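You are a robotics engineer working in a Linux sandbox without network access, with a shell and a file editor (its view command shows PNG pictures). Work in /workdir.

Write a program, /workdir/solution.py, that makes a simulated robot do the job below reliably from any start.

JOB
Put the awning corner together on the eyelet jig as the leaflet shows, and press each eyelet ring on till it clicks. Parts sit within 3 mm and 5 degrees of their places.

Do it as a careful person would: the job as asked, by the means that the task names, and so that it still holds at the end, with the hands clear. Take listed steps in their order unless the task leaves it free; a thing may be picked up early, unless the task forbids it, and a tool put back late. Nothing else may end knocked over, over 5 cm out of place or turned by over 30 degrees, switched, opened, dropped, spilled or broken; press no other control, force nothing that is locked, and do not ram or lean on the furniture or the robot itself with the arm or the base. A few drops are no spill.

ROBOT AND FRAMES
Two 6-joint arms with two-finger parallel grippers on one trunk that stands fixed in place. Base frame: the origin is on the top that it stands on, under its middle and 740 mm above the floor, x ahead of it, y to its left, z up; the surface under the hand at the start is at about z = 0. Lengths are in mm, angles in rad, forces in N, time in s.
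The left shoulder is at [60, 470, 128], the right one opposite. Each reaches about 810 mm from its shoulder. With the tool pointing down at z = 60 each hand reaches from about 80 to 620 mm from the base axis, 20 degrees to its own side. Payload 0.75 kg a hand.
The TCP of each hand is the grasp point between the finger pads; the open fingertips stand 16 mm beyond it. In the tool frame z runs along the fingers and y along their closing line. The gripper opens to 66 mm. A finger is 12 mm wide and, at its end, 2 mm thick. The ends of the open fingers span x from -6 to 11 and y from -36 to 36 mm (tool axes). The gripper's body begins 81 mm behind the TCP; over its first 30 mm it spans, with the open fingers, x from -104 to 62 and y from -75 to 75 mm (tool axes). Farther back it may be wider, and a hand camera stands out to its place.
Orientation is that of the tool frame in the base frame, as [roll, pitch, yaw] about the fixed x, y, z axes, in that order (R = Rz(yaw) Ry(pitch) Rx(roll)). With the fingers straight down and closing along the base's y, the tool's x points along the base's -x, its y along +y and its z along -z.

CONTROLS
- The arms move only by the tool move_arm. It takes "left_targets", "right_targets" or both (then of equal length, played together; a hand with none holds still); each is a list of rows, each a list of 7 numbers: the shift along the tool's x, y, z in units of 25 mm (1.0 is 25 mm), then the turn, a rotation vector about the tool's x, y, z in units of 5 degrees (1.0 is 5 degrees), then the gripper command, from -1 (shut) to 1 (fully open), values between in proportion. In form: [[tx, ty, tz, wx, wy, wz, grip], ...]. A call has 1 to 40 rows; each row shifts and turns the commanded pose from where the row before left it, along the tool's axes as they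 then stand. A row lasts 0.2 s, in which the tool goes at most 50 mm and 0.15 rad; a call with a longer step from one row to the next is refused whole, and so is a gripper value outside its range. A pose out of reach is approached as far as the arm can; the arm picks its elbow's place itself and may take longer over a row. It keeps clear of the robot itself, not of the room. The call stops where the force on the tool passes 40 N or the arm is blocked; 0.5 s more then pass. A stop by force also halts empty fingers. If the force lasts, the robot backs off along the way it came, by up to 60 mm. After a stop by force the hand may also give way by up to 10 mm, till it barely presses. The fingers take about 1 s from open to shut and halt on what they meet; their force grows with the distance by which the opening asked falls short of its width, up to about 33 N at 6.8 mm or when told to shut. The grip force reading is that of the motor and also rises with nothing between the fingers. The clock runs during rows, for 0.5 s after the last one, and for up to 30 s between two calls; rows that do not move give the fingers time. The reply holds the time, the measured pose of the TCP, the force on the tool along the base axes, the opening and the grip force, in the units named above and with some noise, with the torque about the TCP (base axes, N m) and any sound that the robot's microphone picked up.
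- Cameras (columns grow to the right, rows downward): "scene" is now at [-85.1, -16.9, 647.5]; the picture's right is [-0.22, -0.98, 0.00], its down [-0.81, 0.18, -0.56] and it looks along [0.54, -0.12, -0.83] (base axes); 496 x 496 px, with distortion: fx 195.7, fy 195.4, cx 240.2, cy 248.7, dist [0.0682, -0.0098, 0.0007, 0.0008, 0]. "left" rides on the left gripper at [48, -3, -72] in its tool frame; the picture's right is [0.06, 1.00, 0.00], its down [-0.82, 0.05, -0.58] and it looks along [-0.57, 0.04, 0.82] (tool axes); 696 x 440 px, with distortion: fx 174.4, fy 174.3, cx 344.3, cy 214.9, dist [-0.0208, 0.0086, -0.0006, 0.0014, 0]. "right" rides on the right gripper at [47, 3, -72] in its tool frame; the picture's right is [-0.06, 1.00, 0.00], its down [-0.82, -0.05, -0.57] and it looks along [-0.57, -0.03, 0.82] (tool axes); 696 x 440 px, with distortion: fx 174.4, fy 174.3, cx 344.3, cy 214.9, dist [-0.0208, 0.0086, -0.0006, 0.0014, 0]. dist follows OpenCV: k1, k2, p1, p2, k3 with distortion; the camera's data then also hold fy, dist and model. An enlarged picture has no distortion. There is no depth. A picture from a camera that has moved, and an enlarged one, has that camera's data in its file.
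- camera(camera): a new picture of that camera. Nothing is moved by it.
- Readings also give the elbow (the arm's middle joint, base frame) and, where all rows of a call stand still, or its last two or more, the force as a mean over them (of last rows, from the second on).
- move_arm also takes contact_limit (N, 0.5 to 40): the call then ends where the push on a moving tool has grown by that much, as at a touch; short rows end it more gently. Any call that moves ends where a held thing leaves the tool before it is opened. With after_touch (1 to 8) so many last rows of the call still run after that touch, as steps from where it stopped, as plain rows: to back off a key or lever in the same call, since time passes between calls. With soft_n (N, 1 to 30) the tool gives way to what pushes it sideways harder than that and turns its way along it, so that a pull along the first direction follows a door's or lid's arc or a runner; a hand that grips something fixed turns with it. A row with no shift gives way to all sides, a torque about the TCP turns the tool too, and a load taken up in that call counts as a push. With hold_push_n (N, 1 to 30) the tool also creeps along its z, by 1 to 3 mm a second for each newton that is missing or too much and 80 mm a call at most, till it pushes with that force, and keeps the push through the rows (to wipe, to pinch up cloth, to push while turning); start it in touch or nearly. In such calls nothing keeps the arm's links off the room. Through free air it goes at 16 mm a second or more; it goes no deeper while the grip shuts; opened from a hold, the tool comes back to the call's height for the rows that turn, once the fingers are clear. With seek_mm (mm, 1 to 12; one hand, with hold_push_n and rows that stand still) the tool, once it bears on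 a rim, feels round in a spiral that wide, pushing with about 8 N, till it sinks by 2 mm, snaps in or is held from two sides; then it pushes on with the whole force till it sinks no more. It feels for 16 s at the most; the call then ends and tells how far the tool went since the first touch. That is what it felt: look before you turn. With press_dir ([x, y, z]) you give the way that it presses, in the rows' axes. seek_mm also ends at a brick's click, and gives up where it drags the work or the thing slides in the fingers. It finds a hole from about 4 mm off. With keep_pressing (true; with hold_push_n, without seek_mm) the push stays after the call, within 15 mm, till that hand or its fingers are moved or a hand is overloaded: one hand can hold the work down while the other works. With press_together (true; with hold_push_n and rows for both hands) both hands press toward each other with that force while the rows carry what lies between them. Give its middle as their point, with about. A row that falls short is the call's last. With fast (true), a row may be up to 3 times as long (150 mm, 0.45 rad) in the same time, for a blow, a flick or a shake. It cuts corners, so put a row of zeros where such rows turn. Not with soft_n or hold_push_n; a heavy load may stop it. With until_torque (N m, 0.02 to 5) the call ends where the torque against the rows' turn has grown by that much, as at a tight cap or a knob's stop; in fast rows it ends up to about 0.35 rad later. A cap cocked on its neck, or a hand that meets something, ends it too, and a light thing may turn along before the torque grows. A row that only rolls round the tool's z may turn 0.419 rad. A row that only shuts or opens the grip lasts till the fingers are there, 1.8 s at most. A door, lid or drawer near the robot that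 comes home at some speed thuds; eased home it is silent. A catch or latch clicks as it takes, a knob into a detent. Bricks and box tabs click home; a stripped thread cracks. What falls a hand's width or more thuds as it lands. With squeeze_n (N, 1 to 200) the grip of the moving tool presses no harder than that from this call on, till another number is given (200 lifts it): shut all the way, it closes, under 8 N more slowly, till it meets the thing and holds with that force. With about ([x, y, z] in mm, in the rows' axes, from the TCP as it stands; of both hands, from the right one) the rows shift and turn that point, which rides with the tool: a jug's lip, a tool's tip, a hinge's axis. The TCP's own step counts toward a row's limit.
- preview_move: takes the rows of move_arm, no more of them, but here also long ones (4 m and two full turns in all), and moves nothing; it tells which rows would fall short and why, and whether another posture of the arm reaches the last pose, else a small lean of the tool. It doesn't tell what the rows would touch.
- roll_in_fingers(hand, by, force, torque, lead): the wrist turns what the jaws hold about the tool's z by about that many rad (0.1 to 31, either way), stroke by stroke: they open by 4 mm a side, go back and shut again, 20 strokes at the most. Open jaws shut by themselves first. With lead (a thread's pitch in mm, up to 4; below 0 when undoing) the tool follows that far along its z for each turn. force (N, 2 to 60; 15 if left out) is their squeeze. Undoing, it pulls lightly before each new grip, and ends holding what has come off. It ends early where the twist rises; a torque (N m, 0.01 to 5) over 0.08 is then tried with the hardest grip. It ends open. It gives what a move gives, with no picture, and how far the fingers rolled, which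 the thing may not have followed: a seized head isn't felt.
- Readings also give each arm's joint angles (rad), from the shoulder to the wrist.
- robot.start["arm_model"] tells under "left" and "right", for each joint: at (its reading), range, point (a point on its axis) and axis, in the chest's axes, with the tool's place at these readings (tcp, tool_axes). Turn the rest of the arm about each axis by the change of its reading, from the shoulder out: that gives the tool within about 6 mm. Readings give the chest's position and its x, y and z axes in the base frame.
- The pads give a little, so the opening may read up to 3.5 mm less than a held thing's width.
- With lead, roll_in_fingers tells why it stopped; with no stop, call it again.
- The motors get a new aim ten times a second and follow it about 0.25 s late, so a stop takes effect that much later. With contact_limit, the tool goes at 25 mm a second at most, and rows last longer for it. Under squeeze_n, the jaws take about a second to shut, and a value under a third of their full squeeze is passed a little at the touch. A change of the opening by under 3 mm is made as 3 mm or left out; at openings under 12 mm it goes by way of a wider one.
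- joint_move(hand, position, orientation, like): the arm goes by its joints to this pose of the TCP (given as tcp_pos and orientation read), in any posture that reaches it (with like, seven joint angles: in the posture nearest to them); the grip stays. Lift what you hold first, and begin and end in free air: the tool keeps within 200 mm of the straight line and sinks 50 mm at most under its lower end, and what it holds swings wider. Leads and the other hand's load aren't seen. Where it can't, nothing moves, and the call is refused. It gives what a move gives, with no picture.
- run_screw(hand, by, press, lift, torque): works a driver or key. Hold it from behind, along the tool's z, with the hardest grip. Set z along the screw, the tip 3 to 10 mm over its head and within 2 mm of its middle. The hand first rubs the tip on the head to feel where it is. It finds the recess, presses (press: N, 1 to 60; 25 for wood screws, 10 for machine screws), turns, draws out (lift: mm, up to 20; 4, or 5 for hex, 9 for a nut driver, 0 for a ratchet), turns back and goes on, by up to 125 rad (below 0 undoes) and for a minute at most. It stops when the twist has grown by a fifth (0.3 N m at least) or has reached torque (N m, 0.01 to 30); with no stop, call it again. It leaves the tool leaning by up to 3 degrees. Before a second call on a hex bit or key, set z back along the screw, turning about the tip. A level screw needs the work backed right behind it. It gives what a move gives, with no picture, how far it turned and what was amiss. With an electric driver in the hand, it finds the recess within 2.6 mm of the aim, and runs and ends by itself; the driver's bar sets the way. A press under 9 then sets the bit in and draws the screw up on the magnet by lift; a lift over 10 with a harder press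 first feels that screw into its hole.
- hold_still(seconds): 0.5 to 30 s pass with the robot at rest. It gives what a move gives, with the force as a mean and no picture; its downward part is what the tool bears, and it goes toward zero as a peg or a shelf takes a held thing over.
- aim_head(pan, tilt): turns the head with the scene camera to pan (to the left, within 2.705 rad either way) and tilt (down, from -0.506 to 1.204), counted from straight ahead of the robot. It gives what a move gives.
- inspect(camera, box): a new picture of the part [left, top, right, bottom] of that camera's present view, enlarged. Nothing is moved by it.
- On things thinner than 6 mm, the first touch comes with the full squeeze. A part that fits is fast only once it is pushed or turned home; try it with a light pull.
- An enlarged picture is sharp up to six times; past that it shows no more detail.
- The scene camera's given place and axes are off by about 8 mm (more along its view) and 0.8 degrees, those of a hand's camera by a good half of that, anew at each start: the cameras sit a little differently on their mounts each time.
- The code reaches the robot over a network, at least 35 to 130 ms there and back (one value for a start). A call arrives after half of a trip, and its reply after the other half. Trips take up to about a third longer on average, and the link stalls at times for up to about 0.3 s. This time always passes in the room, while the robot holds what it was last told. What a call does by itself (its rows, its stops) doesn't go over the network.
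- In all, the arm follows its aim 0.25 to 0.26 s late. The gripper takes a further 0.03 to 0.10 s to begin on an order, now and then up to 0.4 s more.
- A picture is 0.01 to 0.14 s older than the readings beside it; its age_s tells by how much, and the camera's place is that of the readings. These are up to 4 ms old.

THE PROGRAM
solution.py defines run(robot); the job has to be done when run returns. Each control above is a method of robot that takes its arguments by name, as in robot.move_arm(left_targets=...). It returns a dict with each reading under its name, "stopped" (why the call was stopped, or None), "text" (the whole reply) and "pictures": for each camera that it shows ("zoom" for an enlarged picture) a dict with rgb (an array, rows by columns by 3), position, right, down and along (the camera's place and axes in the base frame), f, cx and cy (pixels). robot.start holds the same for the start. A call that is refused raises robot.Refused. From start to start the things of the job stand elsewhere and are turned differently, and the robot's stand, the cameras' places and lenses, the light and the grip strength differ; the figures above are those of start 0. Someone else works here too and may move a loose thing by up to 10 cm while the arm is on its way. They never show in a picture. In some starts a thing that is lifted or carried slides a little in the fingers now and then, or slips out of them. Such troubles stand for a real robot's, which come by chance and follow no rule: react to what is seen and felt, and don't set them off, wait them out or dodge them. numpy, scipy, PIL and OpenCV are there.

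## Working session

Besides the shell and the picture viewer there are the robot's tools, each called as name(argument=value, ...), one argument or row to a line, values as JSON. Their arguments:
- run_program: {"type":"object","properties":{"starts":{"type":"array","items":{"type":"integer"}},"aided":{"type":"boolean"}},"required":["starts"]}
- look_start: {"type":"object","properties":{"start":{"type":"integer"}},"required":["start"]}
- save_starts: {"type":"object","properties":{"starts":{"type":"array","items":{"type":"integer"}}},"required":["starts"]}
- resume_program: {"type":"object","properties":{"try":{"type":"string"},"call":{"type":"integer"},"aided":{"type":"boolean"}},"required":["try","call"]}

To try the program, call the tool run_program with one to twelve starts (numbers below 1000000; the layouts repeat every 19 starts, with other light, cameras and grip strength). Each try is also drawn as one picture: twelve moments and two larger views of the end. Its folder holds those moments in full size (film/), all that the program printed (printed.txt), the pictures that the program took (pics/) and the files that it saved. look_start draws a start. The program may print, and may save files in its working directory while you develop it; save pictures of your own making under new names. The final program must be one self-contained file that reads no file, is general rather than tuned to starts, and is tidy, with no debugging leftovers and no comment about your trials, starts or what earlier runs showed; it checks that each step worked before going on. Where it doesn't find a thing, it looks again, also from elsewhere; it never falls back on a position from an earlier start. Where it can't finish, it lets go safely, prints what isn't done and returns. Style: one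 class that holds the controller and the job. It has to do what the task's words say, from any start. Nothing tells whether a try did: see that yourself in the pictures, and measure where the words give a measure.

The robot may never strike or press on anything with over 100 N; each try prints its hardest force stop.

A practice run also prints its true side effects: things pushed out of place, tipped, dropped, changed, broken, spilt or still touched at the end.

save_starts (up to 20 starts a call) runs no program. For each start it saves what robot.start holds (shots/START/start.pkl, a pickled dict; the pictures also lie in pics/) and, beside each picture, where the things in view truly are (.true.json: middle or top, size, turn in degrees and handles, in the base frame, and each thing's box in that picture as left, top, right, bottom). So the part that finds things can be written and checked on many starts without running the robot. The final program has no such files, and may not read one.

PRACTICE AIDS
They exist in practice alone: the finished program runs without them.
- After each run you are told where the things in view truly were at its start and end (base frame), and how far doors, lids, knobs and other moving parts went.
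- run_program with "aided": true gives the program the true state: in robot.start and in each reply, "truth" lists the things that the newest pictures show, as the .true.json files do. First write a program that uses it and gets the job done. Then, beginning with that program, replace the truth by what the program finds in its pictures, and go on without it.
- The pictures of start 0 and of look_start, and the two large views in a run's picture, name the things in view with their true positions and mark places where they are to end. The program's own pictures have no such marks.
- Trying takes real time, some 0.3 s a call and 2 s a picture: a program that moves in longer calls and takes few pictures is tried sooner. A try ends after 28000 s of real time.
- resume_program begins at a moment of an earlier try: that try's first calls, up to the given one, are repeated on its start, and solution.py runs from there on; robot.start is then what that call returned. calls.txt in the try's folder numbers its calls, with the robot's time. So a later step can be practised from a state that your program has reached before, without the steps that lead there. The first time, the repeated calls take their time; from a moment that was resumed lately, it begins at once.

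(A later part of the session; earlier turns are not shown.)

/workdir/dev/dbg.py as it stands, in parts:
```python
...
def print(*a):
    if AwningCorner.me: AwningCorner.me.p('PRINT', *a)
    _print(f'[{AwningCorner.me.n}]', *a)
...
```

run_program(
  starts=[1007,2311,4802,9173,15558,27184,43331,70919,123457,314160,577219,861803],
)

```text
start 1007: the program ran to its end; ended at 395 s after 247 calls; force stops 0; side effects: none; picture: runs/042_start1007/film.png
truly, at the start (base frame, mm): canvas corner patch middle [412.0, 246.0, 16.0], turned -100.0 degrees; leather wear strip middle [358.0, -451.0, 16.0], turned -113.0 degrees; eyelet barrel middle [187.0, 42.0, 9.0], turned -84.0 degrees; eyelet barrel middle [442.0, -221.0, 9.0], turned -40.0 degrees; eyelet barrel middle [150.0, 110.0, 9.0], turned 86.0 degrees; eyelet ring middle [315.0, -280.0, 4.0], turned 66.0 degrees; eyelet ring middle [434.0, 103.0, 4.0], turned -65.0 degrees; eyelet ring middle [155.0, -297.0, 4.0], turned 30.0 degrees; batten rest middle [413.0, 244.0, 7.0], turned -100.0 degrees; leaflet middle [611.0, -100.0, 133.0], turned -90.0 degrees; batten rest middle [359.0, -453.0, 7.0], turned -113.0 degrees
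truly, at the end (base frame, mm): canvas corner patch middle [317.0, -99.0, 34.0], turned -90.0 degrees; leather wear strip middle [316.0, -100.0, 37.0], turned -90.0 degrees; eyelet barrel middle [372.0, -45.0, 39.0], turned -102.0 degrees; eyelet barrel middle [262.0, -155.0, 39.0], turned -153.0 degrees; eyelet barrel middle [263.0, -45.0, 39.0], turned 87.0 degrees; eyelet ring middle [372.0, -45.0, 43.0], turned 82.0 degrees; eyelet ring middle [263.0, -45.0, 43.0], turned -42.0 degrees; eyelet ring middle [262.0, -155.0, 43.0], turned 27.0 degrees; batten rest middle [358.0, -452.0, 7.0], turned -113.0 degrees; batten rest middle [413.0, 244.0, 7.0], turned -100.0 degrees
The awning corner is together.

start 2311: the program ran to its end; ended at 377 s after 241 calls; force stops 0; side effects: none; picture: runs/042_start2311/film.png
truly, at the start (base frame, mm): canvas corner patch middle [349.0, 213.0, 16.0], turned -92.0 degrees; leather wear strip middle [269.0, -456.0, 16.0], turned -87.0 degrees; eyelet barrel middle [389.0, 58.0, 9.0], turned -51.0 degrees; eyelet barrel middle [204.0, 153.0, 9.0], turned 140.0 degrees; eyelet barrel middle [410.0, -26.0, 9.0], turned -178.0 degrees; eyelet ring middle [138.0, -263.0, 4.0], turned 105.0 degrees; eyelet ring middle [401.0, -113.0, 4.0], turned -41.0 degrees; eyelet ring middle [298.0, -268.0, 4.0], turned 93.0 degrees; batten rest middle [350.0, 211.0, 7.0], turned -92.0 degrees; leaflet middle [548.0, -152.0, 133.0], turned -91.0 degrees; batten rest middle [271.0, -458.0, 7.0], turned -87.0 degrees
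truly, at the end (base frame, mm): canvas corner patch middle [267.0, -99.0, 34.0], turned -90.0 degrees; leather wear strip middle [267.0, -99.0, 37.0], turned -90.0 degrees; eyelet barrel middle [322.0, -44.0, 39.0], turned -109.0 degrees; eyelet barrel middle [212.0, -45.0, 39.0], turned 135.0 degrees; eyelet barrel middle [212.0, -154.0, 39.0], turned -124.0 degrees; eyelet ring middle [212.0, -45.0, 43.0], turned 107.0 degrees; eyelet ring middle [322.0, -44.0, 43.0], turned -162.0 degrees; eyelet ring middle [212.0, -154.0, 43.0], turned 116.0 degrees; batten rest middle [270.0, -458.0, 7.0], turned -87.0 degrees; batten rest middle [350.0, 212.0, 7.0], turned -92.0 degrees
The awning corner is together.

start 4802: the program ran to its end; ended at 406 s after 236 calls; force stops 0; side effects: none; picture: runs/042_start4802/film.png
truly, at the start (base frame, mm): canvas corner patch middle [274.0, 315.0, 16.0], turned -109.0 degrees; leather wear strip middle [259.0, -354.0, 16.0], turned -54.0 degrees; eyelet barrel middle [138.0, 141.0, 9.0], turned -175.0 degrees; eyelet barrel middle [259.0, 129.0, 9.0], turned -164.0 degrees; eyelet barrel middle [3.0, 152.0, 9.0], turned 6.0 degrees; eyelet ring middle [366.0, -46.0, 4.0], turned -16.0 degrees; eyelet ring middle [337.0, 121.0, 4.0], turned 69.0 degrees; eyelet ring middle [311.0, -187.0, 4.0], turned 36.0 degrees; batten rest middle [275.0, 313.0, 7.0], turned -109.0 degrees; batten rest middle [261.0, -354.0, 7.0], turned -54.0 degrees
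truly, at the end (base frame, mm): canvas corner patch middle [216.0, 0.0, 34.0], turned -90.0 degrees; leather wear strip middle [216.0, 0.0, 37.0], turned -90.0 degrees; eyelet barrel middle [162.0, 55.0, 39.0], turned 179.0 degrees; eyelet barrel middle [272.0, 55.0, 39.0], turned -143.0 degrees; eyelet barrel middle [162.0, -55.0, 39.0], turned 111.0 degrees; eyelet ring middle [162.0, 55.0, 43.0], turned 86.0 degrees; eyelet ring middle [272.0, 55.0, 43.0], turned 96.0 degrees; eyelet ring middle [162.0, -55.0, 43.0], turned 52.0 degrees; batten rest middle [275.0, 313.0, 7.0], turned -109.0 degrees; batten rest middle [261.0, -354.0, 7.0], turned -54.0 degrees
Setback: the ring is not where it was.
The awning corner is together.

start 9173: the program ran to its end; ended at 399 s after 260 calls; force stops 0; side effects: none; picture: runs/042_start9173/film.png
truly, at the start (base frame, mm): canvas corner patch middle [381.0, 203.0, 16.0], turned -78.0 degrees; leather wear strip middle [435.0, -411.0, 16.0], turned -93.0 degrees; eyelet barrel middle [240.0, 123.0, 9.0], turned 100.0 degrees; eyelet barrel middle [155.0, -57.0, 9.0], turned -81.0 degrees; eyelet barrel middle [336.0, 47.0, 9.0], turned -101.0 degrees; eyelet ring middle [456.0, -277.0, 4.0], turned 78.0 degrees; eyelet ring middle [192.0, -285.0, 4.0], turned 25.0 degrees; eyelet ring middle [469.0, -170.0, 4.0], turned 15.0 degrees; leaflet middle [611.0, -100.0, 133.0], turned -90.0 degrees; batten rest middle [436.0, -413.0, 7.0], turned -93.0 degrees; batten rest middle [382.0, 202.0, 7.0], turned -78.0 degrees
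truly, at the end (base frame, mm): canvas corner patch middle [317.0, -100.0, 34.0], turned -90.0 degrees; leather wear strip middle [317.0, -101.0, 37.0], turned -90.0 degrees; eyelet barrel middle [262.0, -46.0, 39.0], turned 87.0 degrees; eyelet barrel middle [263.0, -155.0, 39.0], turned 0.0 degrees; eyelet barrel middle [372.0, -46.0, 39.0], turned -113.0 degrees; eyelet ring middle [262.0, -46.0, 43.0], turned 140.0 degrees; eyelet ring middle [263.0, -155.0, 43.0], turned 28.0 degrees; eyelet ring middle [372.0, -46.0, 43.0], turned 68.0 degrees; batten rest middle [436.0, -413.0, 7.0], turned -93.0 degrees; batten rest middle [383.0, 202.0, 7.0], turned -78.0 degrees
Setback: the barrel is not where it was.
The awning corner is together.

start 15558: the program ran to its end; ended at 398 s after 248 calls; force stops 0; side effects: none; picture: runs/042_start15558/film.png
truly, at the start (base frame, mm): canvas corner patch middle [236.0, 259.0, 16.0], turned -108.0 degrees; leather wear strip middle [312.0, -445.0, 16.0], turned -84.0 degrees; eyelet barrel middle [413.0, -235.0, 9.0], turned 168.0 degrees; eyelet barrel middle [382.0, 93.0, 9.0], turned 151.0 degrees; eyelet barrel middle [244.0, 79.0, 9.0], turned -34.0 degrees; eyelet ring middle [416.0, -116.0, 4.0], turned -40.0 degrees; eyelet ring middle [24.0, -169.0, 4.0], turned -71.0 degrees; eyelet ring middle [340.0, -261.0, 4.0], turned -177.0 degrees; leaflet middle [561.0, -100.0, 133.0], turned -90.0 degrees; batten rest middle [237.0, 257.0, 7.0], turned -108.0 degrees; batten rest middle [314.0, -446.0, 7.0], turned -84.0 degrees
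truly, at the end (base frame, mm): canvas corner patch middle [268.0, -100.0, 34.0], turned -90.0 degrees; leather wear strip middle [268.0, -100.0, 37.0], turned -90.0 degrees; eyelet barrel middle [212.0, -155.0, 39.0], turned 74.0 degrees; eyelet barrel middle [323.0, -45.0, 39.0], turned 170.0 degrees; eyelet barrel middle [212.0, -45.0, 39.0], turned -45.0 degrees; eyelet ring middle [323.0, -45.0, 43.0], turned -161.0 degrees; eyelet ring middle [212.0, -45.0, 43.0], turned -37.0 degrees; eyelet ring middle [212.0, -155.0, 43.0], turned -128.0 degrees; batten rest middle [314.0, -446.0, 7.0], turned -84.0 degrees; batten rest middle [236.0, 257.0, 7.0], turned -108.0 degrees
Setback: the right arm fell short (stopped in row 5 (right hand): the held thing left the tool; the commanded pose is now the measured one).
The awning corner is together.

start 27184: the program ran to its end; ended at 427 s after 261 calls; force stops 0; side effects: none; picture: runs/042_start27184/film.png
truly, at the start (base frame, mm): canvas corner patch middle [274.0, 315.0, 16.0], turned -109.0 degrees; leather wear strip middle [259.0, -354.0, 16.0], turned -54.0 degrees; eyelet barrel middle [138.0, 141.0, 9.0], turned -175.0 degrees; eyelet barrel middle [259.0, 129.0, 9.0], turned -164.0 degrees; eyelet barrel middle [3.0, 152.0, 9.0], turned 6.0 degrees; eyelet ring middle [366.0, -46.0, 4.0], turned -16.0 degrees; eyelet ring middle [337.0, 121.0, 4.0], turned 69.0 degrees; eyelet ring middle [311.0, -187.0, 4.0], turned 36.0 degrees; batten rest middle [275.0, 313.0, 7.0], turned -109.0 degrees; batten rest middle [261.0, -354.0, 7.0], turned -54.0 degrees
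truly, at the end (base frame, mm): canvas corner patch middle [218.0, 0.0, 34.0], turned -90.0 degrees; leather wear strip middle [217.0, 0.0, 37.0], turned -90.0 degrees; eyelet barrel middle [162.0, 56.0, 39.0], turned 177.0 degrees; eyelet barrel middle [272.0, 55.0, 39.0], turned -133.0 degrees; eyelet barrel middle [162.0, -55.0, 39.0], turned 113.0 degrees; eyelet ring middle [162.0, 56.0, 43.0], turned -116.0 degrees; eyelet ring middle [272.0, 55.0, 43.0], turned 106.0 degrees; eyelet ring middle [162.0, -55.0, 43.0], turned 53.0 degrees; batten rest middle [261.0, -355.0, 7.0], turned -54.0 degrees; batten rest middle [275.0, 313.0, 7.0], turned -109.0 degrees
Setback: the right arm fell short (stopped in row 11 (right hand): the held thing left the tool; the commanded pose is now the measured one).
The awning corner is together.

start 43331: the program ran to its end; ended at 409 s after 251 calls; force stops 0; side effects: none; picture: runs/042_start43331/film.png
truly, at the start (base frame, mm): canvas corner patch middle [370.0, 267.0, 16.0], turned -76.0 degrees; leather wear strip middle [387.0, -376.0, 16.0], turned -75.0 degrees; eyelet barrel middle [130.0, 41.0, 9.0], turned -48.0 degrees; eyelet barrel middle [428.0, 94.0, 9.0], turned 42.0 degrees; eyelet barrel middle [339.0, 125.0, 9.0], turned 6.0 degrees; eyelet ring middle [273.0, -221.0, 4.0], turned -114.0 degrees; eyelet ring middle [171.0, -65.0, 4.0], turned -159.0 degrees; eyelet ring middle [478.0, -214.0, 4.0], turned -103.0 degrees; batten rest middle [371.0, 266.0, 7.0], turned -76.0 degrees; leaflet middle [590.0, 75.0, 133.0], turned -88.0 degrees; batten rest middle [389.0, -377.0, 7.0], turned -75.0 degrees
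truly, at the end (base frame, mm): canvas corner patch middle [317.0, -49.0, 34.0], turned -90.0 degrees; leather wear strip middle [316.0, -50.0, 37.0], turned -90.0 degrees; eyelet barrel middle [262.0, -105.0, 39.0], turned -41.0 degrees; eyelet barrel middle [372.0, 5.0, 39.0], turned -14.0 degrees; eyelet barrel middle [262.0, 5.0, 39.0], turned -13.0 degrees; eyelet ring middle [262.0, -105.0, 43.0], turned -103.0 degrees; eyelet ring middle [262.0, 5.0, 43.0], turned -142.0 degrees; eyelet ring middle [372.0, 5.0, 43.0], turned -89.0 degrees; batten rest middle [389.0, -378.0, 7.0], turned -75.0 degrees; batten rest middle [371.0, 267.0, 7.0], turned -76.0 degrees
The awning corner is together.

start 70919: the program ran to its end; ended at 377 s after 232 calls; force stops 0; side effects: none; picture: runs/042_start70919/film.png
truly, at the start (base frame, mm): canvas corner patch middle [369.0, 268.0, 16.0], turned -76.0 degrees; leather wear strip middle [387.0, -376.0, 16.0], turned -75.0 degrees; eyelet barrel middle [130.0, 41.0, 9.0], turned -48.0 degrees; eyelet barrel middle [428.0, 94.0, 9.0], turned 42.0 degrees; eyelet barrel middle [339.0, 125.0, 9.0], turned 6.0 degrees; eyelet ring middle [273.0, -221.0, 4.0], turned -114.0 degrees; eyelet ring middle [171.0, -65.0, 4.0], turned -159.0 degrees; eyelet ring middle [478.0, -214.0, 4.0], turned -103.0 degrees; batten rest middle [371.0, 267.0, 7.0], turned -76.0 degrees; leaflet middle [590.0, 75.0, 133.0], turned -88.0 degrees; batten rest middle [389.0, -377.0, 7.0], turned -75.0 degrees
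truly, at the end (base frame, mm): canvas corner patch middle [317.0, -49.0, 34.0], turned -90.0 degrees; leather wear strip middle [317.0, -50.0, 37.0], turned -90.0 degrees; eyelet barrel middle [262.0, -105.0, 39.0], turned -43.0 degrees; eyelet barrel middle [372.0, 5.0, 39.0], turned -15.0 degrees; eyelet barrel middle [262.0, 5.0, 39.0], turned -10.0 degrees; eyelet ring middle [262.0, -105.0, 43.0], turned -102.0 degrees; eyelet ring middle [262.0, 5.0, 43.0], turned -167.0 degrees; eyelet ring middle [372.0, 5.0, 43.0], turned -149.0 degrees; batten rest middle [389.0, -378.0, 7.0], turned -75.0 degrees; batten rest middle [371.0, 267.0, 7.0], turned -76.0 degrees
The awning corner is together.

start 123457: the program ran to its end; ended at 393 s after 242 calls; force stops 0; side effects: none; picture: runs/042_start123457/film.png
truly, at the start (base frame, mm): canvas corner patch middle [274.0, 315.0, 16.0], turned -109.0 degrees; leather wear strip middle [259.0, -354.0, 16.0], turned -54.0 degrees; eyelet barrel middle [138.0, 141.0, 9.0], turned -175.0 degrees; eyelet barrel middle [259.0, 129.0, 9.0], turned -164.0 degrees; eyelet barrel middle [3.0, 152.0, 9.0], turned 6.0 degrees; eyelet ring middle [366.0, -46.0, 4.0], turned -16.0 degrees; eyelet ring middle [337.0, 121.0, 4.0], turned 69.0 degrees; eyelet ring middle [311.0, -187.0, 4.0], turned 36.0 degrees; batten rest middle [261.0, -354.0, 7.0], turned -54.0 degrees; batten rest middle [275.0, 313.0, 7.0], turned -109.0 degrees
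truly, at the end (base frame, mm): canvas corner patch middle [218.0, 1.0, 34.0], turned -90.0 degrees; leather wear strip middle [218.0, -1.0, 37.0], turned -90.0 degrees; eyelet barrel middle [163.0, 55.0, 39.0], turned -175.0 degrees; eyelet barrel middle [272.0, 55.0, 39.0], turned -165.0 degrees; eyelet barrel middle [163.0, -55.0, 39.0], turned -63.0 degrees; eyelet ring middle [163.0, 55.0, 43.0], turned -113.0 degrees; eyelet ring middle [272.0, 55.0, 43.0], turned 107.0 degrees; eyelet ring middle [163.0, -55.0, 43.0], turned 53.0 degrees; batten rest middle [261.0, -355.0, 7.0], turned -54.0 degrees; batten rest middle [275.0, 313.0, 7.0], turned -109.0 degrees
Setback: the barrel is not where it was.
The awning corner is together.

start 314160: the program ran to its end; ended at 368 s after 222 calls; force stops 0; side effects: none; picture: runs/042_start314160/film.png
truly, at the start (base frame, mm): canvas corner patch middle [274.0, 315.0, 16.0], turned -109.0 degrees; leather wear strip middle [259.0, -354.0, 16.0], turned -54.0 degrees; eyelet barrel middle [138.0, 141.0, 9.0], turned -175.0 degrees; eyelet barrel middle [258.0, 129.0, 9.0], turned -164.0 degrees; eyelet barrel middle [3.0, 152.0, 9.0], turned 6.0 degrees; eyelet ring middle [366.0, -45.0, 4.0], turned -15.0 degrees; eyelet ring middle [337.0, 121.0, 4.0], turned 69.0 degrees; eyelet ring middle [311.0, -187.0, 4.0], turned 36.0 degrees; leaflet middle [514.0, -17.0, 133.0], turned -89.0 degrees; batten rest middle [275.0, 313.0, 7.0], turned -109.0 degrees; batten rest middle [261.0, -354.0, 7.0], turned -54.0 degrees
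truly, at the end (base frame, mm): canvas corner patch middle [216.0, 0.0, 34.0], turned -90.0 degrees; leather wear strip middle [217.0, -1.0, 37.0], turned -90.0 degrees; eyelet barrel middle [162.0, 55.0, 39.0], turned -174.0 degrees; eyelet barrel middle [272.0, 55.0, 39.0], turned -139.0 degrees; eyelet barrel middle [161.0, -55.0, 39.0], turned 113.0 degrees; eyelet ring middle [162.0, 55.0, 43.0], turned -114.0 degrees; eyelet ring middle [272.0, 55.0, 43.0], turned 165.0 degrees; eyelet ring middle [161.0, -55.0, 43.0], turned 52.0 degrees; batten rest middle [261.0, -354.0, 7.0], turned -54.0 degrees; batten rest middle [275.0, 313.0, 7.0], turned -109.0 degrees
The awning corner is together.

start 577219: the program ran to its end; ended at 420 s after 263 calls; force stops 0; side effects: none; picture: runs/042_start577219/film.png
truly, at the start (base frame, mm): canvas corner patch middle [201.0, 216.0, 16.0], turned -65.0 degrees; leather wear strip middle [339.0, -457.0, 16.0], turned -96.0 degrees; eyelet barrel middle [382.0, 105.0, 9.0], turned 130.0 degrees; eyelet barrel middle [77.0, -73.0, 9.0], turned -79.0 degrees; eyelet barrel middle [389.0, -80.0, 9.0], turned -123.0 degrees; eyelet ring middle [89.0, -232.0, 4.0], turned 17.0 degrees; eyelet ring middle [394.0, -209.0, 4.0], turned -122.0 degrees; eyelet ring middle [257.0, -243.0, 4.0], turned 105.0 degrees; leaflet middle [560.0, -21.0, 133.0], turned -88.0 degrees; batten rest middle [203.0, 215.0, 7.0], turned -65.0 degrees; batten rest middle [341.0, -459.0, 7.0], turned -96.0 degrees
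truly, at the end (base frame, mm): canvas corner patch middle [268.0, -101.0, 34.0], turned -90.0 degrees; leather wear strip middle [268.0, -100.0, 37.0], turned -90.0 degrees; eyelet barrel middle [322.0, -45.0, 39.0], turned 149.0 degrees; eyelet barrel middle [212.0, -45.0, 39.0], turned -42.0 degrees; eyelet barrel middle [212.0, -155.0, 39.0], turned 114.0 degrees; eyelet ring middle [212.0, -45.0, 43.0], turned 2.0 degrees; eyelet ring middle [322.0, -45.0, 43.0], turned 127.0 degrees; eyelet ring middle [212.0, -155.0, 43.0], turned 107.0 degrees; batten rest middle [340.0, -460.0, 7.0], turned -96.0 degrees; batten rest middle [203.0, 215.0, 7.0], turned -65.0 degrees
Setback: the barrel is not where it was.
The awning corner is together.

start 861803: the program ran to its end; ended at 380 s after 234 calls; force stops 0; side effects: none; picture: runs/042_start861803/film.png
truly, at the start (base frame, mm): canvas corner patch middle [254.0, 259.0, 16.0], turned -92.0 degrees; leather wear strip middle [490.0, -355.0, 16.0], turned -99.0 degrees; eyelet barrel middle [460.0, -60.0, 9.0], turned 17.0 degrees; eyelet barrel middle [327.0, 96.0, 9.0], turned -59.0 degrees; eyelet barrel middle [436.0, 27.0, 9.0], turned -164.0 degrees; eyelet ring middle [114.0, -33.0, 4.0], turned 27.0 degrees; eyelet ring middle [327.0, -363.0, 4.0], turned -45.0 degrees; eyelet ring middle [388.0, -212.0, 4.0], turned -173.0 degrees; leaflet middle [607.0, 24.0, 133.0], turned -91.0 degrees; batten rest middle [256.0, 257.0, 7.0], turned -92.0 degrees; batten rest middle [491.0, -357.0, 7.0], turned -99.0 degrees
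truly, at the end (base frame, mm): canvas corner patch middle [317.0, -49.0, 34.0], turned -90.0 degrees; leather wear strip middle [317.0, -49.0, 37.0], turned -90.0 degrees; eyelet barrel middle [262.0, -104.0, 39.0], turned 78.0 degrees; eyelet barrel middle [262.0, 5.0, 39.0], turned -75.0 degrees; eyelet barrel middle [372.0, 5.0, 39.0], turned 135.0 degrees; eyelet ring middle [262.0, 5.0, 43.0], turned -26.0 degrees; eyelet ring middle [262.0, -104.0, 43.0], turned -9.0 degrees; eyelet ring middle [372.0, 5.0, 43.0], turned -156.0 degrees; batten rest middle [256.0, 257.0, 7.0], turned -92.0 degrees; batten rest middle [490.0, -357.0, 7.0], turned -99.0 degrees
The awning corner is together.
```

```bash
cd /workdir && cmp solution.py dev/core.py && echo same && wc -l solution.py && python3 -c "import ast;ast.parse(open('solution.py').read());print('ok')" && grep -nE "open\(|pickle|imwrite|truth|\.save\(" solution.py; ls runs | tail -30
```

```text
same
1595 solution.py
ok
040_start94
040_start95
040_start96
040_start97
040_start98
040_start99
041_start104
041_start105
041_start106
041_start107
041_start108
041_start109
041_start110
041_start111
041_start112
041_start113
041_start114
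041_start115
042_start1007
042_start123457
042_start15558
042_start2311
042_start27184
042_start314160
042_start43331
042_start4802
042_start577219
042_start70919
042_start861803
042_start9173
```

View /workdir/runs/042_start27184/film.png

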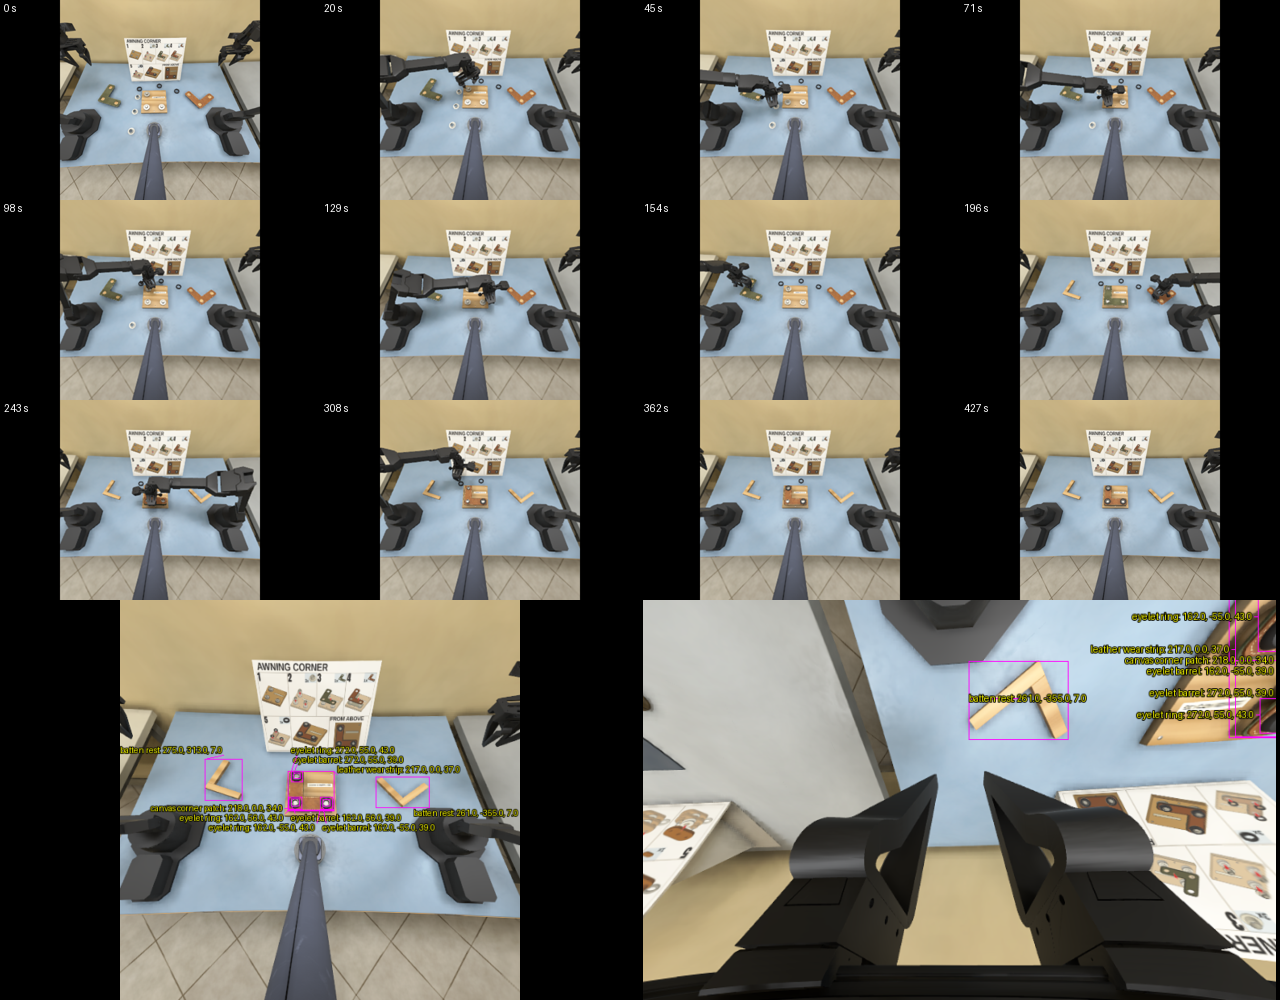

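```bash
cd /workdir && for d in runs/041_* runs/042_*; do echo "== $d"; cat $d/printed.txt | head -20; done; ls runs/042_start27184; grep -n "#" solution.py | head -40
```

```text
== runs/041_start104
The awning corner is together.
== runs/041_start105
The awning corner is together.
== runs/041_start106
The awning corner is together.
== runs/041_start107
Setback: the right arm fell short (stopped in row 5 (right hand): the held thing left the tool; the commanded pose is now the measured one).
The awning corner is together.
== runs/041_start108
Setback: the left arm fell short (stopped in row 5 (left hand): the held thing left the tool; the commanded pose is now the measured one).
The awning corner is together.
== runs/041_start109
The awning corner is together.
== runs/041_start110
The awning corner is together.
== runs/041_start111
The awning corner is together.
== runs/041_start112
The awning corner is together.
== runs/041_start113
The awning corner is together.
== runs/041_start114
Setback: the ring is not where it was.
The awning corner is together.
== runs/041_start115
Setback: the ring is not where it was.
The awning corner is together.
== runs/042_start1007
The awning corner is together.
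== runs/042_start123457
Setback: the barrel is not where it was.
The awning corner is together.
== runs/042_start15558
Setback: the right arm fell short (stopped in row 5 (right hand): the held thing left the tool; the commanded pose is now the measured one).
The awning corner is together.
== runs/042_start2311
The awning corner is together.
== runs/042_start27184
Setback: the right arm fell short (stopped in row 11 (right hand): the held thing left the tool; the commanded pose is now the measured one).
The awning corner is together.
== runs/042_start314160
The awning corner is together.
== runs/042_start43331
The awning corner is together.
== runs/042_start4802
Setback: the ring is not where it was.
The awning corner is together.
== runs/042_start577219
Setback: the barrel is not where it was.
The awning corner is together.
== runs/042_start70919
The awning corner is together.
== runs/042_start861803
The awning corner is together.
== runs/042_start9173
Setback: the barrel is not where it was.
The awning corner is together.
calls.txt
film
film.png
pics
printed.txt
solution.py
15:# Robot
19:PLAY = np.array([4.4, 2.1, 2.6, 1.6, 1.8, 4.8]) / 1000      # half the friction band of an unloaded joint
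20:STIFFNESS = np.array([43, 265, 227, 10, 37, 10]) * 1000.    # N mm per rad
28:# Jig and parts, the latter in the leaflet's order
42:LEEWAY = {'barrel': (6, 4.5), 'canvas': (5, 4.5), 'leather': (5, 4.5), 'ring': (4, 6)}   # as seen: across, up
44:# Grasps
55:# Fallen parts: height of the rim's middle, radius and height of the corners from there, tilts at rest and in righting
61:# Colours as the logarithm of their ratio to the table's, and how colour changes across an edge
252:        self.pressing, self.clicked = None, set()      # the post being worked at; those whose rings are fast
256:    # ---------------------------------------------------------------- kinematics
349:    # ---------------------------------------------------------------- room to move
397:    # ---------------------------------------------------------------- motion
545:    # ---------------------------------------------------------------- pictures
597:    # ---------------------------------------------------------------- edge models
695:    # ---------------------------------------------------------------- fitting
781:    # ---------------------------------------------------------------- calibration
847:    # ---------------------------------------------------------------- survey
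1029:    # ---------------------------------------------------------------- planning
1150:    # ---------------------------------------------------------------- taking parts
1384:    # ---------------------------------------------------------------- fitting parts
1524:    # ---------------------------------------------------------------- the job
```

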